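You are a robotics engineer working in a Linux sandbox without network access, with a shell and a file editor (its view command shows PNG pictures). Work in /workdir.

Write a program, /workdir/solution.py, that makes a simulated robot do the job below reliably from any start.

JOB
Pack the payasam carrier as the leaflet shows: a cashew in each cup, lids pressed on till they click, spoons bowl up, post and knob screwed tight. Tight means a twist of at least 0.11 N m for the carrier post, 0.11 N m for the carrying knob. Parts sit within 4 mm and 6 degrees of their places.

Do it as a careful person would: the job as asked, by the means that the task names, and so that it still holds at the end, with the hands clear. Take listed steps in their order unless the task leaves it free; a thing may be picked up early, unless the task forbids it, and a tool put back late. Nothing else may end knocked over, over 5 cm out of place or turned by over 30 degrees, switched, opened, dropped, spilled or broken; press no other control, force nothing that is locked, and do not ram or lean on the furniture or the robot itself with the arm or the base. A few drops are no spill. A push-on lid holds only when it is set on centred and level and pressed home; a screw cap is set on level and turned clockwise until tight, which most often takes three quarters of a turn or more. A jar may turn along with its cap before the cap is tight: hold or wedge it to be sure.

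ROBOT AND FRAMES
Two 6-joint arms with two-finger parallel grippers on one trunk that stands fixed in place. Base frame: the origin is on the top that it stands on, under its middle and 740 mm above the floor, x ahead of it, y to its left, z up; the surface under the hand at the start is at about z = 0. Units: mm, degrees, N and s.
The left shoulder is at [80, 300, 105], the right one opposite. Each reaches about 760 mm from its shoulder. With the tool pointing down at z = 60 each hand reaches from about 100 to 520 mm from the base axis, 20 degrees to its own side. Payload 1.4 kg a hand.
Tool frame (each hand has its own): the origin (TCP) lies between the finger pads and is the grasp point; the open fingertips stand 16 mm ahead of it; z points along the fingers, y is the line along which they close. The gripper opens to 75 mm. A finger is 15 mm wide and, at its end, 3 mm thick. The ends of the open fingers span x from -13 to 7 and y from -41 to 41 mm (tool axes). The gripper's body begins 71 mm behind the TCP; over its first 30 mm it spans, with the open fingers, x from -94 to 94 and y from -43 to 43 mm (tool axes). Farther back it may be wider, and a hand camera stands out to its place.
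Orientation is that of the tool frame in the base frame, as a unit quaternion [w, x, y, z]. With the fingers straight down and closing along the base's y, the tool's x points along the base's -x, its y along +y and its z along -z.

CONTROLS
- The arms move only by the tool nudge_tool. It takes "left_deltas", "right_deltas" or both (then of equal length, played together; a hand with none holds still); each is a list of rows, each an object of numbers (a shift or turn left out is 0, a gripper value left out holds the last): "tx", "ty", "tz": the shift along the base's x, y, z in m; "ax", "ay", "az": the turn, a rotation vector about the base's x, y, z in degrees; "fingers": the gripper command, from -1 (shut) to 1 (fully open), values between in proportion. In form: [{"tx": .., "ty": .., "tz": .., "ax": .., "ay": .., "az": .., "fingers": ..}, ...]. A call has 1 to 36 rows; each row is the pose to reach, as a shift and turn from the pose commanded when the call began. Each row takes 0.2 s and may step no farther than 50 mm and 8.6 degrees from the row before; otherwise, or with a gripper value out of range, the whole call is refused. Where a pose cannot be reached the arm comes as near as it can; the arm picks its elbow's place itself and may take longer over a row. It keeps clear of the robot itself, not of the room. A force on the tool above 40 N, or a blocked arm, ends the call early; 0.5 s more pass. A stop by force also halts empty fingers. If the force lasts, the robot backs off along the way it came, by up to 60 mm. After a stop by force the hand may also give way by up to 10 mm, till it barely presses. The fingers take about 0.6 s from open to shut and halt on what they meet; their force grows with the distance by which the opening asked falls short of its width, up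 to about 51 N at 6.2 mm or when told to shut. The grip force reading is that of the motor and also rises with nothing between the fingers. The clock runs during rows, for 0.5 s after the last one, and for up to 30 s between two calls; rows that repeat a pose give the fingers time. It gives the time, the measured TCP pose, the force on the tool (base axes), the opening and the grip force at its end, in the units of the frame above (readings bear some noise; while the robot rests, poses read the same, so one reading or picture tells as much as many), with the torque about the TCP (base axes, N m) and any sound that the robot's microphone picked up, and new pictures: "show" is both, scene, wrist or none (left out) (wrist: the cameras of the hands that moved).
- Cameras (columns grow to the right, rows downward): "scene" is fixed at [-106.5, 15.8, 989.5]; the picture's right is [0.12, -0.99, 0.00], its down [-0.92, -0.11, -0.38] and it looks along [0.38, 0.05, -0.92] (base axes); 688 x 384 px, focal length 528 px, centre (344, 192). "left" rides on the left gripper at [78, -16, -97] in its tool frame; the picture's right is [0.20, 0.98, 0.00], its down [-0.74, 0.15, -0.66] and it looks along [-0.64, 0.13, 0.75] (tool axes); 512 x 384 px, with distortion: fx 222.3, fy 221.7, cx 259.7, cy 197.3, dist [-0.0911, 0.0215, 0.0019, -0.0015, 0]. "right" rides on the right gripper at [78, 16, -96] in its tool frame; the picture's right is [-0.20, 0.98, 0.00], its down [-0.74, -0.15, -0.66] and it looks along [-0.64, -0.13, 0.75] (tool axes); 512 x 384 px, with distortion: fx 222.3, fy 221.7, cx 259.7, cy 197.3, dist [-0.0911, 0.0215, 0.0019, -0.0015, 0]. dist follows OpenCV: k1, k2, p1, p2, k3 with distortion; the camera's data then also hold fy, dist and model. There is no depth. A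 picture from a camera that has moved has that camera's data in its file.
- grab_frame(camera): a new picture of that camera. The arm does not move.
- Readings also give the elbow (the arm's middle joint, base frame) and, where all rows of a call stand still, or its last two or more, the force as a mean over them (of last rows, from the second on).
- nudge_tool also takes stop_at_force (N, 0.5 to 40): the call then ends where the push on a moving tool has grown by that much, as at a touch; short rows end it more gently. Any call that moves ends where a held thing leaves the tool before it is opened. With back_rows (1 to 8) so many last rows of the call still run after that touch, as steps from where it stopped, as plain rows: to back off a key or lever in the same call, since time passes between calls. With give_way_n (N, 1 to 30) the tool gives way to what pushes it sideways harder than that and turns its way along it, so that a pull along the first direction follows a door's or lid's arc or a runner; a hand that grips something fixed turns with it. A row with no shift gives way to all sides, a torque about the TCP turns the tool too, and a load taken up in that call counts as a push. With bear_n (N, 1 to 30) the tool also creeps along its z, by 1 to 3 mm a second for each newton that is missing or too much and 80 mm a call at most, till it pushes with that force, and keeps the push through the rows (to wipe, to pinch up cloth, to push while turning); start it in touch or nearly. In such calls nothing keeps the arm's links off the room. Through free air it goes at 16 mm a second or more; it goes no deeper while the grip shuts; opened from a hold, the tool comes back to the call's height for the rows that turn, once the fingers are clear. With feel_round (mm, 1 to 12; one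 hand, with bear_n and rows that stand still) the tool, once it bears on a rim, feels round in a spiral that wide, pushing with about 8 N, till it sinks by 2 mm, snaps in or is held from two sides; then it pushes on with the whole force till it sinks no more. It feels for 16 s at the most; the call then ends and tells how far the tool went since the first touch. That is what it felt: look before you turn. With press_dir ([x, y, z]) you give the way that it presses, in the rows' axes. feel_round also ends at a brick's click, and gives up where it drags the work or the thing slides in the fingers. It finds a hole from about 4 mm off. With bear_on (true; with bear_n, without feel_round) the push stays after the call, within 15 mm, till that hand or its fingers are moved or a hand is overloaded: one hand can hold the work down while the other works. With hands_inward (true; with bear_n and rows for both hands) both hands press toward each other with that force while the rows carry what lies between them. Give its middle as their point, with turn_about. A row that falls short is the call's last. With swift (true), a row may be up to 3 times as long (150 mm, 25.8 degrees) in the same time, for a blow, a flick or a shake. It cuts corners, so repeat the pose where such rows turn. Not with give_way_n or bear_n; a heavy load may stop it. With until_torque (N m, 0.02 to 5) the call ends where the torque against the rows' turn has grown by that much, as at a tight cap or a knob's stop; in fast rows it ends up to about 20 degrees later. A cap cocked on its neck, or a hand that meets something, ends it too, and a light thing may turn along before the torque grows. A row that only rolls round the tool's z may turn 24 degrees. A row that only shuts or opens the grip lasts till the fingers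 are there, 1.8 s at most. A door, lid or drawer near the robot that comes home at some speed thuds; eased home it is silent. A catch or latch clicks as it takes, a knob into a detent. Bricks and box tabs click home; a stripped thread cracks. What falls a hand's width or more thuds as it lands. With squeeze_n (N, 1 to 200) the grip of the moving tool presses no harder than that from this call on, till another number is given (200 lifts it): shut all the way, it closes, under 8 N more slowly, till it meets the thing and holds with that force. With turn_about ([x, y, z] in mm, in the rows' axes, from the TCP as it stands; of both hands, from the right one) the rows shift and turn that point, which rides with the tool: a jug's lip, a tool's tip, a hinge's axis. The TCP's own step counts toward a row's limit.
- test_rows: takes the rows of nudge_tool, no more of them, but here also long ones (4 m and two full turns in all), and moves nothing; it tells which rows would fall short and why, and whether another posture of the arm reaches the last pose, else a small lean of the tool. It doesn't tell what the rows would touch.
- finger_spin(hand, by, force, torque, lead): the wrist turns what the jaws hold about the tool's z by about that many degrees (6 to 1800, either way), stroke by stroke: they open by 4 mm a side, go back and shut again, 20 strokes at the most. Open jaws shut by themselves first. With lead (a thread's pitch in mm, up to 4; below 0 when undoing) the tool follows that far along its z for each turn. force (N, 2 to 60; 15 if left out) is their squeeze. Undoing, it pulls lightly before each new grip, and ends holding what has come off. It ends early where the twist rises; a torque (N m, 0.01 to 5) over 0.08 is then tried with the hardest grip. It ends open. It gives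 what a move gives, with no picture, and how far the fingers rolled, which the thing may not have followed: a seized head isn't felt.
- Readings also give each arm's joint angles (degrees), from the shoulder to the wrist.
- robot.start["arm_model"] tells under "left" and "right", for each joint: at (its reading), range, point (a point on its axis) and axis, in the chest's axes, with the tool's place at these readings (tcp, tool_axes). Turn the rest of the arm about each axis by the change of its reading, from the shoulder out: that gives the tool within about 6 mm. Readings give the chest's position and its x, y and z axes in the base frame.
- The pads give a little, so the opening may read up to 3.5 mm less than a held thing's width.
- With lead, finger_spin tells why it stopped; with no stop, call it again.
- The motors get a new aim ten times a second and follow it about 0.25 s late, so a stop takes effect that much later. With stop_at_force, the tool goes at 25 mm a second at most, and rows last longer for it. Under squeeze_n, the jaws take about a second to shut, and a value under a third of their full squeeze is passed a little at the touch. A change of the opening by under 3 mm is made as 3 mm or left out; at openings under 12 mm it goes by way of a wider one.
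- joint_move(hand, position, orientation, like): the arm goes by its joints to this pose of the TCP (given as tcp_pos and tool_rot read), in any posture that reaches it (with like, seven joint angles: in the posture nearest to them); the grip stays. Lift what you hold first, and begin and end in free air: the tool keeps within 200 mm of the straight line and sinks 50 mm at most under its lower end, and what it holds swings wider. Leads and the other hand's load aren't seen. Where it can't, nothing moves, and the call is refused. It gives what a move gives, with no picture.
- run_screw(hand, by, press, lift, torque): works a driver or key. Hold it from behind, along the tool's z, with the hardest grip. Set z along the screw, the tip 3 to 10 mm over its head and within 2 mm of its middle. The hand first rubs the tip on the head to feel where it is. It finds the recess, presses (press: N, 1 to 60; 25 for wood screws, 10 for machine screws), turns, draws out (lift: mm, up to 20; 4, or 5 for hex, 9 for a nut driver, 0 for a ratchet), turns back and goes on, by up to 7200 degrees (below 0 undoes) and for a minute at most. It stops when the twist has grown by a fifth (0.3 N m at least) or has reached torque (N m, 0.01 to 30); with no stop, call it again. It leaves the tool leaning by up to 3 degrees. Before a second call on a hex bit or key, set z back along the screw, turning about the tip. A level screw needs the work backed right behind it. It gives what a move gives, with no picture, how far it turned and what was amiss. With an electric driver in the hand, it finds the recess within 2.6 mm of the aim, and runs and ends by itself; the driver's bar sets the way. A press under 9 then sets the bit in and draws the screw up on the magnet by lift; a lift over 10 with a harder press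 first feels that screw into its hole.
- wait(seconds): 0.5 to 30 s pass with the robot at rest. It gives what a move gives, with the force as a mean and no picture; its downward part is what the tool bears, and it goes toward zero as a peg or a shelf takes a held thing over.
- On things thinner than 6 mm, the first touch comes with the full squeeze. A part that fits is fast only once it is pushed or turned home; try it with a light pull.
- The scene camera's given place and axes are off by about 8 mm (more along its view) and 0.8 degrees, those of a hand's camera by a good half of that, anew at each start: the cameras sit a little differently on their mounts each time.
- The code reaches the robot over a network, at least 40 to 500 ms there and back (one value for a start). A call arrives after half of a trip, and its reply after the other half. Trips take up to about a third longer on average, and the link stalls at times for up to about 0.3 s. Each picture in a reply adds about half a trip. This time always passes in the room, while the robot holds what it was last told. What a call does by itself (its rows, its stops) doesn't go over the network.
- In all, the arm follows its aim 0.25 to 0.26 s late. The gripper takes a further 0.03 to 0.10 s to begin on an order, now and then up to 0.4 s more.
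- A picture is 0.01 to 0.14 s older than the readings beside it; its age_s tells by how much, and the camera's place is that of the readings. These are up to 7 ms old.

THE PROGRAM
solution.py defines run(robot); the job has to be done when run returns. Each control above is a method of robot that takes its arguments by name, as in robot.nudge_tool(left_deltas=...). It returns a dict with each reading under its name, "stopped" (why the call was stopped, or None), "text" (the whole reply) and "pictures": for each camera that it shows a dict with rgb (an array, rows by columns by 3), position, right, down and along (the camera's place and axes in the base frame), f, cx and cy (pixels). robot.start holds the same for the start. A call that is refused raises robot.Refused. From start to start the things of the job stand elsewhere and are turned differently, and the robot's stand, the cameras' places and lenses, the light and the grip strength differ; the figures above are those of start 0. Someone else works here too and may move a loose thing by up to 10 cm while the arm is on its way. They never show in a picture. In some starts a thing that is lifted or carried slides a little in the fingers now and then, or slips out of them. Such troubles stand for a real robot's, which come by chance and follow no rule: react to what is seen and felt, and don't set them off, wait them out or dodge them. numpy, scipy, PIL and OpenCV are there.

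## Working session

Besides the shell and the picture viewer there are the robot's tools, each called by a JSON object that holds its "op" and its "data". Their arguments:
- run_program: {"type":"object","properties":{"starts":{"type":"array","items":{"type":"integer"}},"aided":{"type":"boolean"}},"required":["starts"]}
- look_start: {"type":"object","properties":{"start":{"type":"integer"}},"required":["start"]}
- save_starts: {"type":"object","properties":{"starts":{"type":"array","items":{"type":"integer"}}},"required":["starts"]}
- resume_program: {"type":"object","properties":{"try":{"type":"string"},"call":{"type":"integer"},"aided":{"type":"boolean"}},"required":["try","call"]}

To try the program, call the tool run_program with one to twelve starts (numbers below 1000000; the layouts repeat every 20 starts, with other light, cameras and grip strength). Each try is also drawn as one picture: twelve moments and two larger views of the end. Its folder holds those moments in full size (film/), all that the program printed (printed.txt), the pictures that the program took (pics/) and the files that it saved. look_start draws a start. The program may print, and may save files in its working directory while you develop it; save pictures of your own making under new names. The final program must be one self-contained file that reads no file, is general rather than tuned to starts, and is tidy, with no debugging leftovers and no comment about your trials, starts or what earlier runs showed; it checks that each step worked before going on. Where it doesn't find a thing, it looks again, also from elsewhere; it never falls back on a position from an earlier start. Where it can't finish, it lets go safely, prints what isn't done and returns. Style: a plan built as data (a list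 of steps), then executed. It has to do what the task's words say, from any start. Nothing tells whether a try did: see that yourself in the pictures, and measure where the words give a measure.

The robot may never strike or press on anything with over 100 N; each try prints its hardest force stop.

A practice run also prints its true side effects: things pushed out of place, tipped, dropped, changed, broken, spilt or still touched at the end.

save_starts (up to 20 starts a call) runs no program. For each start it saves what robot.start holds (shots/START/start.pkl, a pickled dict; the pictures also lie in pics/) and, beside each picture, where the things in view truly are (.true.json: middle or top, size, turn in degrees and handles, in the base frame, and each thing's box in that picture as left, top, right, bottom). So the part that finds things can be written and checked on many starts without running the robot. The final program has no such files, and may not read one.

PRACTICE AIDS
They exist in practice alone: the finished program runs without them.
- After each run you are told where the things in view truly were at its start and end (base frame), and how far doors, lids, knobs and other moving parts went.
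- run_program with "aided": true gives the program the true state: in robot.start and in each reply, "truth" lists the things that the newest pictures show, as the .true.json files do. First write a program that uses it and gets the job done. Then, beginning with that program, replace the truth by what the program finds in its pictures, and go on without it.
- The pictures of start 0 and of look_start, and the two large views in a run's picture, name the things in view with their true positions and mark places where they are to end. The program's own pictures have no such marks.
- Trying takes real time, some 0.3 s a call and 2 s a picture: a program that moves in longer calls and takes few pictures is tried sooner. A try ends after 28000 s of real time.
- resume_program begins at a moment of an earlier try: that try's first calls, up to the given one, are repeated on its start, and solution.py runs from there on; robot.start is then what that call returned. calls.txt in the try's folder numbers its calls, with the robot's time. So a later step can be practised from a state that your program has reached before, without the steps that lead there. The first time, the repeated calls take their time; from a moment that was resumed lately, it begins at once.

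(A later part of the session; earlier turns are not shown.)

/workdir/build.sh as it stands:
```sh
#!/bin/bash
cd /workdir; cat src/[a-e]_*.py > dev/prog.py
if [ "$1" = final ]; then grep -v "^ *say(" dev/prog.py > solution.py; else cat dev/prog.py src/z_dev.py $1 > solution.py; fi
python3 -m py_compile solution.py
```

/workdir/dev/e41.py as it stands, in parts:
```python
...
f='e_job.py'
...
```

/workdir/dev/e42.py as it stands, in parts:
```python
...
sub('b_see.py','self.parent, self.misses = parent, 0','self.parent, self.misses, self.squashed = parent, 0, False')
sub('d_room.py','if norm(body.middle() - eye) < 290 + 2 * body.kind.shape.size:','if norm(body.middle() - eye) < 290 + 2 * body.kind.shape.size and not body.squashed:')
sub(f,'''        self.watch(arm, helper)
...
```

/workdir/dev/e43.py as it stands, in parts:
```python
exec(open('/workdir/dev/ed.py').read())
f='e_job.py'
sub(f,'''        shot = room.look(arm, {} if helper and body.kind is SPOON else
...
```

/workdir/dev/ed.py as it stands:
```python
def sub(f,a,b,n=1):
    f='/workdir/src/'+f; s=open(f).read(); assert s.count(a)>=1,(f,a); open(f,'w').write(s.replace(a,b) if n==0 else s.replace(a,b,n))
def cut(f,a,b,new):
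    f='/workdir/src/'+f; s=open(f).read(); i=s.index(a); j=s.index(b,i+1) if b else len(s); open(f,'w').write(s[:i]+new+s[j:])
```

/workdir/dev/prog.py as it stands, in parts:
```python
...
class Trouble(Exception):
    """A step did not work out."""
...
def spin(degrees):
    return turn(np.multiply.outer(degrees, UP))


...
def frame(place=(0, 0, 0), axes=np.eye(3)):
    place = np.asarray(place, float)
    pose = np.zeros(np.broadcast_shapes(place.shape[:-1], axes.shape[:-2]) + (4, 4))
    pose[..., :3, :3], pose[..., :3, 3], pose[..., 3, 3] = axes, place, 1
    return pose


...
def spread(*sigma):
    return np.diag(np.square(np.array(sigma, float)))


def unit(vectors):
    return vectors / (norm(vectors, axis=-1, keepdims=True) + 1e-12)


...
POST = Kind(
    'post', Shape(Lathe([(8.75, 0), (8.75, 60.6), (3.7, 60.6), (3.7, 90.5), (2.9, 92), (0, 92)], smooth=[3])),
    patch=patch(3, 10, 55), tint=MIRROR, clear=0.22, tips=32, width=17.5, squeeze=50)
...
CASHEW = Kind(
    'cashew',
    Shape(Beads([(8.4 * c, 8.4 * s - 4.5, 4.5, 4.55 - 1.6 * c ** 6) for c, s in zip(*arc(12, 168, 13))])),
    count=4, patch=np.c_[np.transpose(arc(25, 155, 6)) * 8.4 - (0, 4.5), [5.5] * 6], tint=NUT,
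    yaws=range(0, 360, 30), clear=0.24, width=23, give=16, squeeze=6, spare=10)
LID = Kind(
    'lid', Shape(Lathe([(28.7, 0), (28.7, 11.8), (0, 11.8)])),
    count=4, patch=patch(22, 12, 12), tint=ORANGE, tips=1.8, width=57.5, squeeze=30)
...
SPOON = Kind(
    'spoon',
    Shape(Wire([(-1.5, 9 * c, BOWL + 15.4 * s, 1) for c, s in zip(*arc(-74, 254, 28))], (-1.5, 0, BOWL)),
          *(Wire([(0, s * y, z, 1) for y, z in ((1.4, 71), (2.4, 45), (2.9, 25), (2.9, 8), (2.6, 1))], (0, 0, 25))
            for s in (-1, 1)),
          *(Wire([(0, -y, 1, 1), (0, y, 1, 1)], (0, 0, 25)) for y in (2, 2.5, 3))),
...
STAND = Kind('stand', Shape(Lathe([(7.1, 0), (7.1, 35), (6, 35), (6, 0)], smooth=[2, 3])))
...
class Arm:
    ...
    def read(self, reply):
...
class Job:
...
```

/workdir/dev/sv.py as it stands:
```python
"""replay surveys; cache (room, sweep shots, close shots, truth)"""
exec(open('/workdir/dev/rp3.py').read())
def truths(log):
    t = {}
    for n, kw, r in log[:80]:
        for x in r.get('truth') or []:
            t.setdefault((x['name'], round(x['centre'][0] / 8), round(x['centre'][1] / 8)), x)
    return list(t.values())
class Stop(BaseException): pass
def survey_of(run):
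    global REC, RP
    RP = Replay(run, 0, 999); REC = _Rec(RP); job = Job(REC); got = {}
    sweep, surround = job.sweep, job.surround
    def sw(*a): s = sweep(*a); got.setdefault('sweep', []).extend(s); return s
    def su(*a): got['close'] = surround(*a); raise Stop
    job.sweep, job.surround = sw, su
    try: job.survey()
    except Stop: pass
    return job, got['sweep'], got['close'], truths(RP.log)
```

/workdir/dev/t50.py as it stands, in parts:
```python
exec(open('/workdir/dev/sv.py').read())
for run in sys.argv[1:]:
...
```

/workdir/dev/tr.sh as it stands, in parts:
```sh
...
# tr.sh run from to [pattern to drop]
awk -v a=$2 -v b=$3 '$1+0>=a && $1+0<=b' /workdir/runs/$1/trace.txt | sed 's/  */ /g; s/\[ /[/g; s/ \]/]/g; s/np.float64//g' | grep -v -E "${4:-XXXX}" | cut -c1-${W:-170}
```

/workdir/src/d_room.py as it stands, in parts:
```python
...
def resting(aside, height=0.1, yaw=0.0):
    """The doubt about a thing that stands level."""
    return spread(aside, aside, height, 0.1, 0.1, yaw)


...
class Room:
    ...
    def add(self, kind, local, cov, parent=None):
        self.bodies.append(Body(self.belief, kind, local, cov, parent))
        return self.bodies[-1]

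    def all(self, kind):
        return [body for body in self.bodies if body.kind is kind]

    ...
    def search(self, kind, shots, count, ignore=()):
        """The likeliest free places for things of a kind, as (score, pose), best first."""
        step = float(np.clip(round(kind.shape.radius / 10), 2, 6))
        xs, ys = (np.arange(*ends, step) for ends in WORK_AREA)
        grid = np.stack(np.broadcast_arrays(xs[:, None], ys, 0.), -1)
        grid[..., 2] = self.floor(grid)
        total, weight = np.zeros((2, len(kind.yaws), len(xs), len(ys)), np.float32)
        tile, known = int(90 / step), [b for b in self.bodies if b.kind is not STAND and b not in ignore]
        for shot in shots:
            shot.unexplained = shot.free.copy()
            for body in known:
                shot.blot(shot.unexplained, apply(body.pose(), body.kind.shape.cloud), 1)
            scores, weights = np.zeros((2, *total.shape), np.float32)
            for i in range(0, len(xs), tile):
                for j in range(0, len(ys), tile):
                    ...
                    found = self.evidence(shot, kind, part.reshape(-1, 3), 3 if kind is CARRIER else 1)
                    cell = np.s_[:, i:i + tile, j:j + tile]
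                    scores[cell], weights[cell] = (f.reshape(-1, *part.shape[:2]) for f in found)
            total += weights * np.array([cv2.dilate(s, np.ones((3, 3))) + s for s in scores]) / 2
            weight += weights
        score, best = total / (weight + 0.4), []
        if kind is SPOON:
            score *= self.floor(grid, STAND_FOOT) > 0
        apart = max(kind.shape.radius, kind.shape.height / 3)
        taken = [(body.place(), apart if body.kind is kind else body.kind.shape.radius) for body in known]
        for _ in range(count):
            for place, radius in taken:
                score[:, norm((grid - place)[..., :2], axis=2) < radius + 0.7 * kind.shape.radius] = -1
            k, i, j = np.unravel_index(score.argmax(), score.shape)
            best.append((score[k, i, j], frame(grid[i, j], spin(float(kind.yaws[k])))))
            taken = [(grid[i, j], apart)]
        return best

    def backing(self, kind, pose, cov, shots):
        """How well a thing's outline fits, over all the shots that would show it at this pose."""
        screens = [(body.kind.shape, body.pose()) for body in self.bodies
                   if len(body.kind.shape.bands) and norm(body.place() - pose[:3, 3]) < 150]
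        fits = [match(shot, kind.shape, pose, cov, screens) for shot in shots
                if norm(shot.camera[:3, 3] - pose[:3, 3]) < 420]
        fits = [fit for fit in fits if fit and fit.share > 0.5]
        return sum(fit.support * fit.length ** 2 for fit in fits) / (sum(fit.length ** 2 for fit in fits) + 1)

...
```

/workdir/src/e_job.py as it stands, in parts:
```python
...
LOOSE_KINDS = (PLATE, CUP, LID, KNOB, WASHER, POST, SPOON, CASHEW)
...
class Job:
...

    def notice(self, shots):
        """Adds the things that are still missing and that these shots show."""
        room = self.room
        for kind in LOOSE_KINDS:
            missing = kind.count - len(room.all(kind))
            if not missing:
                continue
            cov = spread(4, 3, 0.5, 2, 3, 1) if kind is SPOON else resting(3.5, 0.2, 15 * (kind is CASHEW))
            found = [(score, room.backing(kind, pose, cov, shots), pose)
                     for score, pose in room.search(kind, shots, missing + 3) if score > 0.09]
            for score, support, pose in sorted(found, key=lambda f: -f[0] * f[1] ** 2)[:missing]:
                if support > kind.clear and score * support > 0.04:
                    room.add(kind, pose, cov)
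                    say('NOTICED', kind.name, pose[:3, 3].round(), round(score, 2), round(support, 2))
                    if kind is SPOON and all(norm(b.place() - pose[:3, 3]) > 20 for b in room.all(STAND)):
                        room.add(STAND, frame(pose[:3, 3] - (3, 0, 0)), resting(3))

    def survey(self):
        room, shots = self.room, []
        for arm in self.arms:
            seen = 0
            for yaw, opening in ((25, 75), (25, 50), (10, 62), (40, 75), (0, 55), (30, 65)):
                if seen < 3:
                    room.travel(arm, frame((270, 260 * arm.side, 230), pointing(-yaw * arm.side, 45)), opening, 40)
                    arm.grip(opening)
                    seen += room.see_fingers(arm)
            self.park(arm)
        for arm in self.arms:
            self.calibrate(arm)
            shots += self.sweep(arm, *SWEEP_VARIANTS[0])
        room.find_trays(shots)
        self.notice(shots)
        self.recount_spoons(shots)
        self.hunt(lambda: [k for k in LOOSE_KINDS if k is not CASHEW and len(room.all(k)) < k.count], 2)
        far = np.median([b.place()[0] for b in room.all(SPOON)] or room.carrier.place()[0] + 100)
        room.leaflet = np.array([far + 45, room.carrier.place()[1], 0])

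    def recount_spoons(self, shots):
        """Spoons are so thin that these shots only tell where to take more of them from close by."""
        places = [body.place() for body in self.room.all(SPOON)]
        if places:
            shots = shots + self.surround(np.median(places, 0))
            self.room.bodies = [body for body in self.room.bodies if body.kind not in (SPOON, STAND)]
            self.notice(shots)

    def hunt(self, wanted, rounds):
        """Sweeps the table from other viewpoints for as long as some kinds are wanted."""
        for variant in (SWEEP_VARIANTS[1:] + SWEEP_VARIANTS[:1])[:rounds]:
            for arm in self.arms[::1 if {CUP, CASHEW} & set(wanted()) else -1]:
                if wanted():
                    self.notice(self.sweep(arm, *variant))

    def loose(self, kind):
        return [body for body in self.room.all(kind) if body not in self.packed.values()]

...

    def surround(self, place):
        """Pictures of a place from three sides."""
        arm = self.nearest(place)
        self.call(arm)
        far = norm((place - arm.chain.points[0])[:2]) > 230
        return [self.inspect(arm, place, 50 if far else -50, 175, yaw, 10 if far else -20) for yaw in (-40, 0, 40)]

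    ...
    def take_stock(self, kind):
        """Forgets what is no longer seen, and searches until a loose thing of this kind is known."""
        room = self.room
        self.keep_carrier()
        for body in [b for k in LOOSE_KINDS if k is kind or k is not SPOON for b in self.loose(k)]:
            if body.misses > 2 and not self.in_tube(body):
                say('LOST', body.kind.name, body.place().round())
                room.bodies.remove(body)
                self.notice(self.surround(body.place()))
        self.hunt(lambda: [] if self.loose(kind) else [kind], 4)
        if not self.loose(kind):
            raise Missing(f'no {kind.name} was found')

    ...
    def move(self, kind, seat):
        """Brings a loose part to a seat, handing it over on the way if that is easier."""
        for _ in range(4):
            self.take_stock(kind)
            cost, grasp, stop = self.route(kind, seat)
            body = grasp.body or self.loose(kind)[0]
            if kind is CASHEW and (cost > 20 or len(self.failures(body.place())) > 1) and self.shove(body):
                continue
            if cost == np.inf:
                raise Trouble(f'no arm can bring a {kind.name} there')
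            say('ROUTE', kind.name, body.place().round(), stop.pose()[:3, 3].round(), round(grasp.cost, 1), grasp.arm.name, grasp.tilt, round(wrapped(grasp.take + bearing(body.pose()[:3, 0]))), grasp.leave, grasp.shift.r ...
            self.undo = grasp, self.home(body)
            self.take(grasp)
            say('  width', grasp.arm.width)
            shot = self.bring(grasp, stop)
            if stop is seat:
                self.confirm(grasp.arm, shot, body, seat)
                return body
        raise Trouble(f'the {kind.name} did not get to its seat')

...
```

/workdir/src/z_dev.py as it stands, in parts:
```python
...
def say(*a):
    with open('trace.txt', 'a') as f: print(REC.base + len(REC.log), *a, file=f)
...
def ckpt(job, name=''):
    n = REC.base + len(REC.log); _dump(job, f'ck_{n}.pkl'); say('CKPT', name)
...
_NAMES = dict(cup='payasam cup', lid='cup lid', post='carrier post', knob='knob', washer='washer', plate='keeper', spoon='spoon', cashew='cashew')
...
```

```bash
cd /workdir && python3 - <<'E'
exec(open('dev/ed.py').read())
sub('d_room.py','''        apart = max(kind.shape.radius, kind.shape.height / 3)
        taken = [(body.place(), apart if body.kind is kind else body.kind.shape.radius) for body in known]
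        for _ in range(count):
            for place, radius in taken:
                score[:, norm((grid - place)[..., :2], axis=2) < radius + 0.7 * kind.shape.radius] = -1
            k, i, j = np.unravel_index(score.argmax(), score.shape)
            best.append((score[k, i, j], frame(grid[i, j], spin(float(kind.yaws[k])))))
            taken = [(grid[i, j], apart)]
''','''        taken = [(body.place(), body.kind.shape) for body in known]
        for _ in range(count):
            for place, shape in taken:
                apart = max(shape.radius, min(shape.height, kind.shape.height) / 3) + 0.7 * kind.shape.radius
                score[:, norm((grid - place)[..., :2], axis=2) < apart] = -1
            k, i, j = np.unravel_index(score.argmax(), score.shape)
            best.append((score[k, i, j], frame(grid[i, j], spin(float(kind.yaws[k])))))
            taken = [(grid[i, j], kind.shape)]
''')
cut('e_job.py','    def notice(self, shots):','    def survey(self):','''    def notice(self, shots):
        """Adds the things that are still missing and that these shots show; the post may pass for a spoon till then."""
        room = self.room
        for kind in LOOSE_KINDS:
            missing = kind.count - len(room.all(kind))
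            if not missing:
                continue
            cov = spread(4, 3, 0.5, 2, 3, 1) if kind is SPOON else resting(3.5, 0.2, 15 * (kind is CASHEW))
            mistaken = room.all(SPOON) + room.all(STAND) if kind is POST else []
            found = [(score, room.backing(kind, pose, cov, shots, mistaken), pose)
                     for score, pose in room.search(kind, shots, missing + 3, mistaken) if score > 0.09]
            for score, support, pose in sorted(found, key=lambda f: -f[0] * f[1] ** 2)[:missing]:
                if support > kind.clear and score * support > 0.04:
                    room.forget(body for body in mistaken if norm(body.place() - pose[:3, 3]) < 30)
                    room.add(kind, pose, cov)
                    say('NOTICED', kind.name, pose[:3, 3].round(), round(score, 2), round(support, 2))
                    if kind is SPOON and all(norm(b.place() - pose[:3, 3]) > 20 for b in room.all(STAND)):
                        room.add(STAND, frame(pose[:3, 3] - (3, 0, 0)), resting(3))

''')
cut('e_job.py','    def recount_spoons(self, shots):','    def hunt(','''    def recount(self, shots):
        """The spoons and the post are so thin that these shots only tell where to take more of them from close by."""
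        room = self.room
        places = [body.place() for body in room.all(SPOON)]
        if places:
            shots = shots + self.surround(np.median(places, 0))
            room.forget(room.all(POST) + room.all(SPOON) + room.all(STAND))
            self.notice(shots)

''')
sub('e_job.py','self.recount_spoons(shots)','self.recount(shots)')
sub('e_job.py','                room.bodies.remove(body)\n','                room.forget([body])\n')
sub('d_room.py','''    def all(self, kind):''','''    def forget(self, bodies):
        for body in bodies:
            self.bodies.remove(body)

    def all(self, kind):''')
sub('d_room.py','''    def backing(self, kind, pose, cov, shots):''','''    def backing(self, kind, pose, cov, shots, ignore):''')
sub('d_room.py','''                   if len(body.kind.shape.bands) and norm(body.place() - pose[:3, 3]) < 150]''','''                   if len(body.kind.shape.bands) and norm(body.place() - pose[:3, 3]) < 150 and body not in ignore]''')
sub('e_job.py','''            if cost == np.inf:
                raise Trouble(f'no arm can bring a {kind.name} there')''','''            if cost == np.inf:
                self.doubt(kind)
                raise Trouble(f'no arm can bring a {kind.name} there')''')
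sub('e_job.py','''    def surround(self, place):''','''    def doubt(self, kind):
        """Has the loose parts of a kind sought anew."""
        for body in self.loose(kind):
            body.misses += 3

    def surround(self, place):''')
E
./build.sh
cat > dev/t51.py <<'E'
exec(open('/workdir/dev/sv.py').read())
for run in sys.argv[1:]:
    try: job, sweep, close, T = survey_of(run)
    except (End, KeyError) as e: print('==', run, 'no replay'); continue
    room = job.room; first = [b.place()[:2].round().tolist() for b in room.all(POST)]
    room.forget(room.all(POST) + room.all(SPOON) + room.all(STAND)); shots = sweep + close
    c = sorted(((s * room.backing(POST, p, resting(3.5, .2), shots, []) ** 2, s, p) for s, p in room.search(POST, shots, 4)), key=lambda f: -f[0])
    log = []; say = lambda *a: log.append(a)
    job.notice(shots)
    sp = sorted((np.array(t['centre'][:2]) for t in T if 'spoon' in t['name']), key=lambda p: -p[1])
    want = sp[-1] + 60 * unit(sp[-1] - sp[0])
    errs = {k.name: [round(min(norm(b.place()[:2] - np.array(t['centre'][:2])) for t in T if _NAMES[k.name] in t['name'])) if any(_NAMES[k.name] in t['name'] for t in T) else -1 for b in room.all(k)] for k in LOOSE_KINDS if k is not POST}
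    print(run, 'post', [(b.place()[:2] - want).round().tolist() for b in room.all(POST)], 'first', [round(norm(f - want)) for f in first], f'{1000*c[0][0]:.0f} vs {1000*c[1][0]:.0f} {c[1][2][:2,3].round()}', ' '.join(f'{k[:3]}{v}'.replace(' ', '') for k, v in errs.items()), 'minspoon', min([round(l[3] * l[4], 3) for l in log if l[1] == 'spoon'] or [0]), flush=True)
E
export OMP_NUM_THREADS=1; R=$(ls runs | grep -E '^04[0-4]'); (python3 dev/t51.py $(echo "$R" | awk 'NR%2') > /tmp/a.txt 2>&1 & python3 dev/t51.py $(echo "$R" | awk 'NR%2==0') > /tmp/b.txt 2>&1; wait); cat /tmp/a.txt /tmp/b.txt | sed 's/np.float64//g; s/np.float32//g' | sort
```

```text
Still running in the background as job /tmp/bash_jobs.1000/fc7872c93e1c (pid 8269).bash:  8288 Killed                     python3 dev/t51.py $(echo "$R" | awk 'NR%2==0') > /tmp/b.txt 2>&1
```

```bash
sleep 60; cat /tmp/a.txt /tmp/b.txt | sed 's/np.float64//g; s/np.float32//g' | sort; free -m
```

```text
041_start42 post [[-3.0, -1.0]] first [3] 34 vs 3 [520. 206.] pla[2] cup[3,1,4,2] lid[2,2,83,2] kno[-1] was[2] spo[2,1,2,1] cas[1,2,2,1] minspoon 0.082
041_start48 post [[-4.0, 2.0]] first [4] 36 vs 3 [514. 392.] pla[4] cup[4,4,3,2] lid[3,81,85,128] kno[-1] was[1] spo[3,3,3,3] cas[3,3,4,4] minspoon 0.071
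== 040_start69 no replay
== 040_start73 no replay
== 040_start75 no replay
DIVERGED 73 nudge_tool grab_frame
DIVERGED 73 nudge_tool grab_frame
DIVERGED 73 nudge_tool grab_frame
               total        used        free      shared  buff/cache   available
Mem:            3984        3284         738          13         170         700
Swap:              0           0           0
```

```bash
kill -- -$(cat /tmp/bash_jobs.1000/fc7872c93e1c/pid); sleep 2; cd /workdir; export OMP_NUM_THREADS=1; ls runs | grep -E '^04[1-4]' | timeout 570 xargs -P2 -n1 python3 dev/t51.py 2>&1 | sed 's/np.float64//g; s/np.float32//g' > /tmp/c.txt; sort /tmp/c.txt
```

```text
041_start42 post [[-3.0, -1.0]] first [3] 34 vs 3 [520. 206.] pla[2] cup[3,1,4,2] lid[2,2,83,2] kno[-1] was[2] spo[2,1,2,1] cas[1,2,2,1] minspoon 0.082
041_start46 post [[-6.0, 2.0]] first [8] 44 vs 3 [ 522. -168.] pla[4] cup[1,3,3,4] lid[5,6,5,5] kno[-1] was[5] spo[3,4,4,15] cas[3,2,4,3] minspoon 0.051
041_start48 post [[-4.0, 2.0]] first [4] 36 vs 3 [514. 392.] pla[4] cup[4,4,3,2] lid[3,81,85,128] kno[-1] was[1] spo[3,3,3,3] cas[3,3,4,4] minspoon 0.071
041_start73 post [[-8.0, 2.0]] first [6] 38 vs 2 [ 528. -264.] pla[7] cup[3,1,3,3] lid[7,8,6,7] kno[-1] was[7] spo[4,2,12,6] cas[3,3,2,2] minspoon 0.055
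041_start74 post [[-2.0, 2.0]] first [2] 33 vs 2 [524. 354.] pla[0] cup[4,1,3,3] lid[1,1,2,2] kno[-1] was[1] spo[2,2,3,2] cas[5,3,2,5] minspoon 0.07
041_start76 post [[-2.0, 2.0]] first [2] 38 vs 3 [ 486. -206.] pla[2] cup[1,2,1,1] lid[0,85,86,1] kno[-1] was[1] spo[2,2,1,3] cas[1,3,2,1] minspoon 0.069
042_start81 post [[-2.0, 2.0]] first [5] 38 vs 6 [ 526. -244.] pla[3] cup[1,2,3,3] lid[75,4,4,81] kno[-1] was[4] spo[2,3,3,3] cas[3,1,2,5] minspoon 0.06
042_start93 post [[-4.0, -0.0]] first [7] 35 vs 4 [522. 148.] pla[5] cup[3,1,3,3] lid[6,6,6,79] kno[-1] was[5] spo[3,4,6,4] cas[3,2,3,2] minspoon 0.063
042_start96 post [[-2.0, 2.0]] first [1] 43 vs 5 [ 522. -206.] pla[2] cup[1,1,1,2] lid[1,1,2,2] kno[-1] was[1] spo[2,3,2,1] cas[3,1,3,1] minspoon 0.069
042_start97 post [[-4.0, -0.0]] first [8] 43 vs 2 [ 480. -270.] pla[4] cup[0,2,1,2] lid[5,4,4,4] kno[-1] was[4] spo[3,3,2,2] cas[1,1,3,3] minspoon 0.074
042_start98 post [[-6.0, -0.0]] first [7] 28 vs 1 [ 184. -492.] pla[5] cup[2,1,3,4] lid[80,4,4,3] kno[-1] was[5] spo[2,2,4,2] cas[1,1,6,2] minspoon 0.056
042_start99 post [[-2.0, 4.0]] first [11] 31 vs 6 [412. 530.] pla[2] cup[2,3,3,3] lid[83,117,2,83] kno[-1] was[2] spo[3,4,3,3] cas[1,1,1] minspoon 0.061
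043_start200 post [[-2.0, -0.0]] first [3] 35 vs 2 [504. 210.] pla[2] cup[1,2,1,1] lid[118,3,82,84] kno[-1] was[2] spo[3,2,0,2] cas[4,4,3,0] minspoon 0.064
043_start202 post [[-5.0, 1.0]] first [5] 39 vs 2 [514. 208.] pla[3] cup[1,1,1,1] lid[5,81,3,3] kno[-1] was[3] spo[1,1,4,2] cas[1,2,2,1] minspoon 0.07
043_start213 post [[-6.0, -0.0]] first [6] 45 vs 3 [ 528. -264.] pla[6] cup[2,1,3,4] lid[6,78,116,82] kno[-1] was[6] spo[4,2,4,6] cas[1,3,2,3] minspoon 0.068
043_start218 post [[-4.0, -0.0]] first [4] 36 vs 4 [518. 260.] pla[3] cup[2,1,2,3] lid[81,3,3,81] kno[-1] was[3] spo[2,2,0,2] cas[3,1,4,6] minspoon 0.063
043_start97 post [[-4.0, -0.0]] first [4] 41 vs 2 [ 478. -270.] pla[3] cup[0,1,2,2] lid[4,4,3,4] kno[-1] was[3] spo[3,2,2,2] cas[1,3,1,3] minspoon 0.073
043_start99 post [[-4.0, 4.0]] first [7] 33 vs 5 [416. 530.] pla[3] cup[2,3,4,3] lid[82,116,3,82] kno[-1] was[2] spo[4,3,4,4] cas[1,1,2] minspoon 0.063
044_start209 post [[-5.0, -0.0]] first [988] 33 vs 15 [500. 432.] pla[5] cup[1,2,0,2] lid[6,80,5,4] kno[-1] was[5] spo[13,4,13,4] cas[0,1,1,4] minspoon 0.048
044_start221 post [[-2.0, -0.0]] first [2] 48 vs 4 [ 528. -244.] pla[1] cup[2,2,0,3] lid[76,118,82,2] kno[-1] was[1] spo[2,0,3,3] cas[1,1,2,3] minspoon 0.053
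044_start225 post [[-2.0, -0.0]] first [2] 41 vs 3 [526. -90.] pla[1] cup[1,1,1,1] lid[98,94,3,2] kno[-1] was[1] spo[2,2,3,2] cas[3,2,2,3] minspoon 0.068
044_start230 post [[-4.0, -0.0]] first [6] 40 vs 3 [ 518. -168.] pla[4] cup[1,3,3,5] lid[5,106,82,79] kno[-1] was[4] spo[2,4,4,14] cas[3,4,3,5] minspoon 0.061
044_start236 post [[-2.0, 2.0]] first [2] 36 vs 3 [ 494. -210.] pla[1] cup[1,2,2,1] lid[1,1,85,1] kno[-1] was[0] spo[0,1,2,0] cas[1,3,2,1] minspoon 0.076
044_start99 post [[-4.0, 4.0]] first [12] 31 vs 6 [406. 530.] pla[3] cup[2,3,3,0] lid[82,116,3,79] kno[-1] was[4] spo[2,2,12,4] cas[1,2,1] minspoon 0.061
```

```bash
cd /workdir && cat > dev/x11.py <<'E'
def experiment(robot):
    job = Job(robot)
    try: job.survey()
    except Trouble as t: print('TROUBLE', t); return
    ckpt(job, 'survey'); room = job.room; T = {}
    for n, kw, r in REC.log:
        for x in r.get('truth') or []: T.setdefault((x['name'], round(x['centre'][0] / 8), round(x['centre'][1] / 8)), x)
    T = list(T.values())
    sp = sorted((np.array(t['centre'][:2]) for t in T if 'spoon' in t['name']), key=lambda p: -p[1])
    T.append(dict(name='carrier post', centre=sp[-1] + 60 * unit(sp[-1] - sp[0])))
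    out = {k.name: [round(min([norm(b.place()[:2] - np.array(t['centre'][:2])) for t in T if _NAMES[k.name] in t['name']] or [-1])) for b in room.all(k)] for k in LOOSE_KINDS}
    bad = [k.name for k in LOOSE_KINDS if len(out[k.name]) != k.count or k is not LID and max(out[k.name]) > 16]
    print('BAD' if bad else 'ok', bad, str(out).replace(' ', '').replace("'", ''), len(REC.log))
E
./build.sh dev/x11.py
```

```text
(no output)
```

{"op": "run_program", "data": {"starts": [229,249,269,289,239,259,222,242,245,248,258,250], "aided": true}}

```text
start 229: the program ran to its end; ended at 173 s after 75 calls; force stops 0; side effects: none; picture: runs/045_start229/film.png
truly, at the start (base frame, mm): carrier base middle [315.0, -180.0, 22.0], turned -90.0 degrees; payasam cup middle [269.0, -28.0, 32.0], turned -107.0 degrees; fried cashew middle [247.0, 175.0, 9.0], turned 90.0 degrees; payasam spoon middle [416.0, -342.0, 56.0], turned -91.0 degrees; payasam cup middle [265.0, 80.0, 32.0], turned 90.0 degrees; fried cashew middle [351.0, 169.0, 9.0], turned -157.0 degrees; payasam spoon middle [416.0, -392.0, 56.0], turned -91.0 degrees; payasam cup middle [375.0, -10.0, 32.0], turned 90.0 degrees; fried cashew middle [192.0, 46.0, 5.0], turned 89.0 degrees; payasam spoon middle [415.0, -442.0, 56.0], turned -91.0 degrees; payasam cup middle [403.0, 64.0, 32.0], turned -152.0 degrees; fried cashew middle [420.0, 205.0, 9.0], turned -97.0 degrees; payasam spoon middle [415.0, -492.0, 56.0], turned -91.0 degrees; keeper plate middle [266.0, -533.0, 10.0], turned 89.0 degrees; thick washer middle [351.0, -499.0, 8.0], turned 89.0 degrees; cup lid middle [256.0, -345.0, 10.0], turned 89.0 degrees
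truly, at the end (base frame, mm): carrier base middle [315.0, -180.0, 22.0], turned -90.0 degrees; payasam cup middle [269.0, -28.0, 32.0], turned -107.0 degrees; fried cashew middle [247.0, 175.0, 9.0], turned 90.0 degrees; payasam spoon middle [416.0, -342.0, 56.0], turned -91.0 degrees; payasam cup middle [265.0, 80.0, 32.0], turned 90.0 degrees; fried cashew middle [351.0, 169.0, 9.0], turned -157.0 degrees; payasam spoon middle [416.0, -392.0, 56.0], turned -91.0 degrees; payasam cup middle [375.0, -10.0, 32.0], turned 90.0 degrees; fried cashew middle [192.0, 46.0, 5.0], turned 89.0 degrees; payasam spoon middle [415.0, -442.0, 56.0], turned -91.0 degrees; payasam cup middle [403.0, 64.0, 32.0], turned -152.0 degrees; fried cashew middle [420.0, 205.0, 9.0], turned -97.0 degrees; payasam spoon middle [415.0, -492.0, 56.0], turned -91.0 degrees; keeper plate middle [266.0, -533.0, 10.0], turned 89.0 degrees; thick washer middle [351.0, -499.0, 8.0], turned 89.0 degrees; cup lid middle [256.0, -345.0, 10.0], turned 89.0 degrees
ok [] {plate:[4],cup:[2,3,3,4],lid:[4,81,4,6],knob:[-1],washer:[3],post:[7],spoon:[4,1,3,4],cashew:[6,6,1,1]} 75
real 683 cpu 66

start 249: the program ran to its end; ended at 166 s after 75 calls; force stops 0; side effects: none; picture: runs/045_start249/film.png
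truly, at the start (base frame, mm): carrier base middle [315.0, -180.0, 22.0], turned -90.0 degrees; payasam cup middle [269.0, -28.0, 32.0], turned -107.0 degrees; fried cashew middle [247.0, 175.0, 9.0], turned 90.0 degrees; payasam spoon middle [416.0, -342.0, 56.0], turned -91.0 degrees; payasam cup middle [265.0, 80.0, 32.0], turned 90.0 degrees; fried cashew middle [351.0, 169.0, 9.0], turned -157.0 degrees; payasam spoon middle [416.0, -392.0, 56.0], turned -91.0 degrees; payasam cup middle [375.0, -10.0, 32.0], turned 90.0 degrees; fried cashew middle [192.0, 46.0, 5.0], turned 89.0 degrees; payasam spoon middle [415.0, -442.0, 56.0], turned -91.0 degrees; payasam cup middle [403.0, 64.0, 32.0], turned -152.0 degrees; fried cashew middle [420.0, 205.0, 9.0], turned -97.0 degrees; payasam spoon middle [415.0, -492.0, 56.0], turned -91.0 degrees; keeper plate middle [266.0, -533.0, 10.0], turned 89.0 degrees; thick washer middle [351.0, -499.0, 8.0], turned 89.0 degrees; cup lid middle [256.0, -345.0, 10.0], turned 89.0 degrees
truly, at the end (base frame, mm): carrier base middle [315.0, -180.0, 22.0], turned -90.0 degrees; payasam cup middle [269.0, -28.0, 32.0], turned -107.0 degrees; fried cashew middle [247.0, 175.0, 9.0], turned 90.0 degrees; payasam spoon middle [416.0, -342.0, 56.0], turned -91.0 degrees; payasam cup middle [265.0, 80.0, 32.0], turned 90.0 degrees; fried cashew middle [351.0, 169.0, 9.0], turned -157.0 degrees; payasam spoon middle [416.0, -392.0, 56.0], turned -91.0 degrees; payasam cup middle [375.0, -10.0, 32.0], turned 90.0 degrees; payasam spoon middle [415.0, -442.0, 56.0], turned -91.0 degrees; payasam cup middle [403.0, 64.0, 32.0], turned -152.0 degrees; fried cashew middle [420.0, 205.0, 9.0], turned -97.0 degrees; payasam spoon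 middle [415.0, -492.0, 56.0], turned -91.0 degrees; keeper plate middle [266.0, -533.0, 10.0], turned 89.0 degrees; thick washer middle [351.0, -499.0, 8.0], turned 89.0 degrees; cup lid middle [256.0, -345.0, 10.0], turned 89.0 degrees; cup lid middle [255.0, -430.0, 10.0], turned 89.0 degrees
ok [] {plate:[4],cup:[2,3,3,1],lid:[3,80,4,6],knob:[-1],washer:[4],post:[7],spoon:[12,3,15,4],cashew:[6,6,1,1]} 75
real 688 cpu 69

start 269: the program ran to its end; ended at 172 s after 77 calls; force stops 0; side effects: none; picture: runs/045_start269/film.png
truly, at the start (base frame, mm): carrier base middle [315.0, -180.0, 22.0], turned -90.0 degrees; payasam cup middle [269.0, -28.0, 32.0], turned -107.0 degrees; fried cashew middle [247.0, 175.0, 9.0], turned 90.0 degrees; payasam spoon middle [416.0, -342.0, 56.0], turned -91.0 degrees; fried cashew middle [351.0, 169.0, 9.0], turned -157.0 degrees; payasam spoon middle [416.0, -392.0, 56.0], turned -91.0 degrees; fried cashew middle [192.0, 46.0, 5.0], turned 89.0 degrees; payasam spoon middle [415.0, -442.0, 56.0], turned -91.0 degrees; payasam cup middle [403.0, 64.0, 32.0], turned -152.0 degrees; fried cashew middle [420.0, 205.0, 9.0], turned -97.0 degrees; payasam spoon middle [415.0, -492.0, 56.0], turned -91.0 degrees; keeper plate middle [266.0, -533.0, 10.0], turned 89.0 degrees; thick washer middle [351.0, -499.0, 8.0], turned 89.0 degrees; cup lid middle [256.0, -345.0, 10.0], turned 89.0 degrees; cup lid middle [255.0, -430.0, 10.0], turned 89.0 degrees; cup lid middle [340.0, -346.0, 10.0], turned 89.0 degrees
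truly, at the end (base frame, mm): carrier base middle [315.0, -180.0, 22.0], turned -90.0 degrees; payasam cup middle [269.0, -28.0, 32.0], turned -107.0 degrees; fried cashew middle [247.0, 175.0, 9.0], turned 90.0 degrees; payasam spoon middle [416.0, -342.0, 56.0], turned -91.0 degrees; payasam cup middle [265.0, 80.0, 32.0], turned 90.0 degrees; fried cashew middle [351.0, 169.0, 9.0], turned -157.0 degrees; payasam spoon middle [416.0, -392.0, 56.0], turned -91.0 degrees; payasam cup middle [375.0, -10.0, 32.0], turned 90.0 degrees; fried cashew middle [192.0, 46.0, 5.0], turned 89.0 degrees; payasam spoon middle [415.0, -442.0, 56.0], turned -91.0 degrees; payasam cup middle [403.0, 64.0, 32.0], turned -152.0 degrees; fried cashew middle [420.0, 205.0, 9.0], turned -97.0 degrees; payasam spoon middle [415.0, -492.0, 56.0], turned -91.0 degrees; keeper plate middle [266.0, -533.0, 10.0], turned 89.0 degrees; thick washer middle [351.0, -499.0, 8.0], turned 89.0 degrees; cup lid middle [256.0, -345.0, 10.0], turned 89.0 degrees
ok [] {plate:[2],cup:[2,3,0,1],lid:[2,1,82,2],knob:[-1],washer:[2],post:[3],spoon:[2,1,1,0],cashew:[2,3,1,4]} 77
real 694 cpu 67

start 289: the simulator could not run this start; take another

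start 239: the simulator could not run this start; take another

start 259: the simulator could not run this start; take another

start 222: the program did not end by itself; ended at 102 s after 69 calls; force stops 0; side effects: none; picture: runs/045_start222/film.png
truly, at the start (base frame, mm): carrier base middle [334.0, 74.0, 22.0], turned -175.0 degrees; payasam cup middle [233.0, 242.0, 32.0], turned 11.0 degrees; fried cashew middle [247.0, 425.0, 9.0], turned 90.0 degrees; payasam spoon middle [408.0, -93.0, 56.0], turned -90.0 degrees; payasam cup middle [269.0, 353.0, 32.0], turned -98.0 degrees; fried cashew middle [350.0, 425.0, 9.0], turned 102.0 degrees; payasam spoon middle [408.0, -143.0, 56.0], turned -90.0 degrees; payasam cup middle [392.0, 252.0, 32.0], turned 66.0 degrees; fried cashew middle [316.0, 292.0, 9.0], turned -118.0 degrees; payasam spoon middle [409.0, -193.0, 56.0], turned -90.0 degrees; payasam cup middle [375.0, 330.0, 32.0], turned 90.0 degrees; fried cashew middle [424.0, 392.0, 9.0], turned -53.0 degrees; payasam spoon middle [409.0, -243.0, 56.0], turned -90.0 degrees; keeper plate middle [260.0, -287.0, 10.0], turned 90.0 degrees; thick washer middle [368.0, -256.0, 8.0], turned 154.0 degrees; cup lid middle [247.0, -99.0, 10.0], turned 90.0 degrees
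truly, at the end (base frame, mm): carrier base middle [334.0, 74.0, 22.0], turned -175.0 degrees; payasam cup middle [233.0, 242.0, 32.0], turned 11.0 degrees; fried cashew middle [247.0, 425.0, 9.0], turned 90.0 degrees; payasam spoon middle [408.0, -93.0, 56.0], turned -90.0 degrees; payasam cup middle [269.0, 353.0, 32.0], turned -98.0 degrees; fried cashew middle [350.0, 425.0, 9.0], turned 102.0 degrees; payasam spoon middle [408.0, -143.0, 56.0], turned -90.0 degrees; payasam cup middle [392.0, 252.0, 32.0], turned 66.0 degrees; fried cashew middle [316.0, 292.0, 9.0], turned -118.0 degrees; payasam spoon middle [409.0, -193.0, 56.0], turned -90.0 degrees; payasam cup middle [375.0, 330.0, 32.0], turned 90.0 degrees; payasam spoon middle [409.0, -243.0, 56.0], turned -90.0 degrees; keeper plate middle [260.0, -287.0, 10.0], turned 90.0 degrees; thick washer middle [368.0, -256.0, 8.0], turned 154.0 degrees; cup lid middle [247.0, -99.0, 10.0], turned 90.0 degrees; cup lid middle [248.0, -184.0, 10.0], turned 90.0 degrees

start 242: the program ran to its end; ended at 158 s after 75 calls; force stops 0; side effects: none; picture: runs/045_start242/film.png
truly, at the start (base frame, mm): carrier base middle [334.0, 74.0, 22.0], turned -175.0 degrees; payasam cup middle [233.0, 242.0, 32.0], turned 11.0 degrees; fried cashew middle [247.0, 425.0, 9.0], turned 90.0 degrees; payasam spoon middle [408.0, -93.0, 56.0], turned -90.0 degrees; payasam cup middle [269.0, 353.0, 32.0], turned -98.0 degrees; fried cashew middle [350.0, 425.0, 9.0], turned 102.0 degrees; payasam spoon middle [408.0, -143.0, 56.0], turned -90.0 degrees; payasam cup middle [392.0, 252.0, 32.0], turned 66.0 degrees; fried cashew middle [316.0, 292.0, 9.0], turned -118.0 degrees; payasam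 spoon middle [409.0, -193.0, 56.0], turned -90.0 degrees; payasam cup middle [375.0, 330.0, 32.0], turned 90.0 degrees; fried cashew middle [424.0, 392.0, 9.0], turned -53.0 degrees; payasam spoon middle [409.0, -243.0, 56.0], turned -90.0 degrees; keeper plate middle [260.0, -287.0, 10.0], turned 90.0 degrees; thick washer middle [368.0, -256.0, 8.0], turned 154.0 degrees; cup lid middle [247.0, -99.0, 10.0], turned 90.0 degrees
truly, at the end (base frame, mm): carrier base middle [334.0, 74.0, 22.0], turned -175.0 degrees; payasam cup middle [233.0, 242.0, 32.0], turned 11.0 degrees; fried cashew middle [247.0, 425.0, 9.0], turned 90.0 degrees; payasam spoon middle [408.0, -93.0, 56.0], turned -90.0 degrees; payasam cup middle [269.0, 353.0, 32.0], turned -98.0 degrees; fried cashew middle [350.0, 425.0, 9.0], turned 102.0 degrees; payasam spoon middle [408.0, -143.0, 56.0], turned -90.0 degrees; payasam cup middle [392.0, 252.0, 32.0], turned 66.0 degrees; fried cashew middle [316.0, 292.0, 9.0], turned -118.0 degrees; payasam spoon middle [409.0, -193.0, 56.0], turned -90.0 degrees; payasam cup middle [375.0, 330.0, 32.0], turned 90.0 degrees; payasam spoon middle [409.0, -243.0, 56.0], turned -90.0 degrees; keeper plate middle [260.0, -287.0, 10.0], turned 90.0 degrees; thick washer middle [368.0, -256.0, 8.0], turned 154.0 degrees; cup lid middle [247.0, -99.0, 10.0], turned 90.0 degrees; cup lid middle [248.0, -184.0, 10.0], turned 90.0 degrees
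ok [] {plate:[3],cup:[3,1,1,1],lid:[80,4,3,6],knob:[-1],washer:[4],post:[5],spoon:[1,2,2,3],cashew:[1,2,2,3]} 75
real 682 cpu 69

start 245: the program did not end by itself; ended at 96 s after 69 calls; force stops 0; side effects: none; picture: runs/045_start245/film.png
truly, at the start (base frame, mm): carrier base middle [315.0, 120.0, 22.0], turned -90.0 degrees; payasam cup middle [247.0, 289.0, 32.0], turned 83.0 degrees; payasam spoon middle [414.0, -40.0, 56.0], turned -90.0 degrees; payasam cup middle [218.0, 431.0, 32.0], turned 21.0 degrees; fried cashew middle [407.0, 472.0, 9.0], turned 20.0 degrees; payasam spoon middle [414.0, -90.0, 56.0], turned -90.0 degrees; payasam cup middle [362.0, 292.0, 32.0], turned 65.0 degrees; payasam spoon middle [414.0, -140.0, 56.0], turned -90.0 degrees; payasam cup middle [324.0, 394.0, 32.0], turned 112.0 degrees; fried cashew middle [396.0, 368.0, 9.0], turned 86.0 degrees; payasam spoon middle [414.0, -190.0, 56.0], turned -90.0 degrees; keeper plate middle [265.0, -233.0, 10.0], turned 90.0 degrees; thick washer middle [350.0, -198.0, 8.0], turned 90.0 degrees; cup lid middle [241.0, -33.0, 10.0], turned 124.0 degrees; cup lid middle [238.0, -131.0, 10.0], turned -61.0 degrees; cup lid middle [337.0, -45.0, 10.0], turned 90.0 degrees
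truly, at the end (base frame, mm): carrier base middle [315.0, 120.0, 22.0], turned -90.0 degrees; payasam cup middle [247.0, 289.0, 32.0], turned 83.0 degrees; payasam spoon middle [414.0, -40.0, 56.0], turned -90.0 degrees; payasam cup middle [218.0, 431.0, 32.0], turned 21.0 degrees; fried cashew middle [407.0, 472.0, 9.0], turned 20.0 degrees; payasam spoon middle [414.0, -90.0, 56.0], turned -90.0 degrees; payasam cup middle [362.0, 292.0, 32.0], turned 65.0 degrees; fried cashew middle [206.0, 353.0, 9.0], turned 21.0 degrees; payasam spoon middle [414.0, -140.0, 56.0], turned -90.0 degrees; payasam cup middle [324.0, 394.0, 32.0], turned 112.0 degrees; fried cashew middle [396.0, 368.0, 9.0], turned 86.0 degrees; payasam spoon middle [414.0, -190.0, 56.0], turned -90.0 degrees; keeper plate middle [265.0, -233.0, 10.0], turned 90.0 degrees; thick washer middle [350.0, -198.0, 8.0], turned 90.0 degrees; cup lid middle [241.0, -33.0, 10.0], turned 124.0 degrees; cup lid middle [238.0, -131.0, 10.0], turned -61.0 degrees

start 248: the simulator could not run this start; take another

start 258: the program ran to its end; ended at 128 s after 75 calls; force stops 0; side effects: none; picture: runs/045_start258/film.png
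truly, at the start (base frame, mm): carrier base middle [328.0, 121.0, 22.0], turned -91.0 degrees; payasam cup middle [290.0, 298.0, 32.0], turned -51.0 degrees; payasam spoon middle [414.0, -40.0, 56.0], turned -90.0 degrees; payasam cup middle [262.0, 421.0, 32.0], turned 89.0 degrees; fried cashew middle [413.0, 344.0, 9.0], turned 143.0 degrees; payasam spoon middle [414.0, -90.0, 56.0], turned -90.0 degrees; payasam cup middle [375.0, 290.0, 32.0], turned 90.0 degrees; fried cashew middle [192.0, 433.0, 5.0], turned -77.0 degrees; payasam spoon middle [414.0, -140.0, 56.0], turned -90.0 degrees; payasam cup middle [389.0, 413.0, 32.0], turned -6.0 degrees; fried cashew middle [426.0, 492.0, 9.0], turned 167.0 degrees; payasam spoon middle [414.0, -190.0, 56.0], turned -90.0 degrees; keeper plate middle [265.0, -233.0, 10.0], turned 90.0 degrees; thick washer middle [350.0, -198.0, 8.0], turned 90.0 degrees; cup lid middle [253.0, -45.0, 10.0], turned 90.0 degrees; cup lid middle [253.0, -130.0, 10.0], turned 90.0 degrees
truly, at the end (base frame, mm): carrier base middle [328.0, 121.0, 22.0], turned -91.0 degrees; payasam cup middle [290.0, 298.0, 32.0], turned -51.0 degrees; fried cashew middle [247.0, 475.0, 9.0], turned 90.0 degrees; payasam spoon middle [414.0, -40.0, 56.0], turned -90.0 degrees; payasam cup middle [262.0, 421.0, 32.0], turned 89.0 degrees; fried cashew middle [413.0, 344.0, 9.0], turned 143.0 degrees; payasam spoon middle [414.0, -90.0, 56.0], turned -90.0 degrees; payasam cup middle [375.0, 290.0, 32.0], turned 90.0 degrees; fried cashew middle [192.0, 433.0, 5.0], turned -77.0 degrees; payasam spoon middle [414.0, -140.0, 56.0], turned -90.0 degrees; payasam cup middle [389.0, 413.0, 32.0], turned -6.0 degrees; fried cashew middle [426.0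, 492.0, 9.0], turned 167.0 degrees; payasam spoon middle [414.0, -190.0, 56.0], turned -90.0 degrees; keeper plate middle [265.0, -233.0, 10.0], turned 90.0 degrees; thick washer middle [350.0, -198.0, 8.0], turned 90.0 degrees; cup lid middle [253.0, -45.0, 10.0], turned 90.0 degrees
ok [] {plate:[1],cup:[2,2,3,2],lid:[2,2,1,2],knob:[-1],washer:[1],post:[1],spoon:[0,0,0,0],cashew:[3,1,4,4]} 75
real 666 cpu 69

start 250: the program ran to its end; ended at 163 s after 75 calls; force stops 0; side effects: none; picture: runs/045_start250/film.png
truly, at the start (base frame, mm): carrier base middle [325.0, 14.0, 22.0], turned -90.0 degrees; payasam cup middle [265.0, 190.0, 32.0], turned 90.0 degrees; payasam spoon middle [414.0, -140.0, 56.0], turned -90.0 degrees; payasam cup middle [303.0, 295.0, 32.0], turned 21.0 degrees; fried cashew middle [223.0, 312.0, 9.0], turned 140.0 degrees; payasam spoon middle [414.0, -190.0, 56.0], turned -90.0 degrees; payasam cup middle [410.0, 189.0, 32.0], turned -86.0 degrees; fried cashew middle [355.0, 360.0, 9.0], turned 133.0 degrees; payasam spoon middle [414.0, -240.0, 56.0], turned -90.0 degrees; payasam cup middle [375.0, 280.0, 32.0], turned 90.0 degrees; fried cashew middle [231.0, 260.0, 9.0], turned 102.0 degrees; payasam spoon middle [414.0, -290.0, 56.0], turned -90.0 degrees; keeper plate middle [265.0, -333.0, 10.0], turned 90.0 degrees; thick washer middle [350.0, -298.0, 8.0], turned 90.0 degrees; cup lid middle [253.0, -145.0, 10.0], turned 90.0 degrees; cup lid middle [253.0, -230.0, 10.0], turned 90.0 degrees
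truly, at the end (base frame, mm): carrier base middle [325.0, 14.0, 22.0], turned -90.0 degrees; payasam cup middle [265.0, 190.0, 32.0], turned 90.0 degrees; fried cashew middle [247.0, 375.0, 9.0], turned 90.0 degrees; payasam spoon middle [414.0, -140.0, 56.0], turned -90.0 degrees; payasam cup middle [303.0, 295.0, 32.0], turned 21.0 degrees; fried cashew middle [223.0, 312.0, 9.0], turned 140.0 degrees; payasam spoon middle [414.0, -190.0, 56.0], turned -90.0 degrees; payasam cup middle [410.0, 189.0, 32.0], turned -86.0 degrees; fried cashew middle [355.0, 360.0, 9.0], turned 133.0 degrees; payasam spoon middle [414.0, -240.0, 56.0], turned -90.0 degrees; payasam cup middle [375.0, 280.0, 32.0], turned 90.0 degrees; fried cashew middle [231.0, 260.0, 9.0], turned 102.0 degrees; payasam spoon middle [414.0, -290.0, 56.0], turned -90.0 degrees; keeper plate middle [265.0, -333.0, 10.0], turned 90.0 degrees; thick washer middle [350.0, -298.0, 8.0], turned 90.0 degrees; cup lid middle [253.0, -145.0, 10.0], turned 90.0 degrees
ok [] {plate:[4],cup:[1,3,3,2],lid:[5,69,5,79],knob:[-1],washer:[5],post:[6],spoon:[2,4,4,4],cashew:[3,2,3,5]} 75
real 683 cpu 67
```

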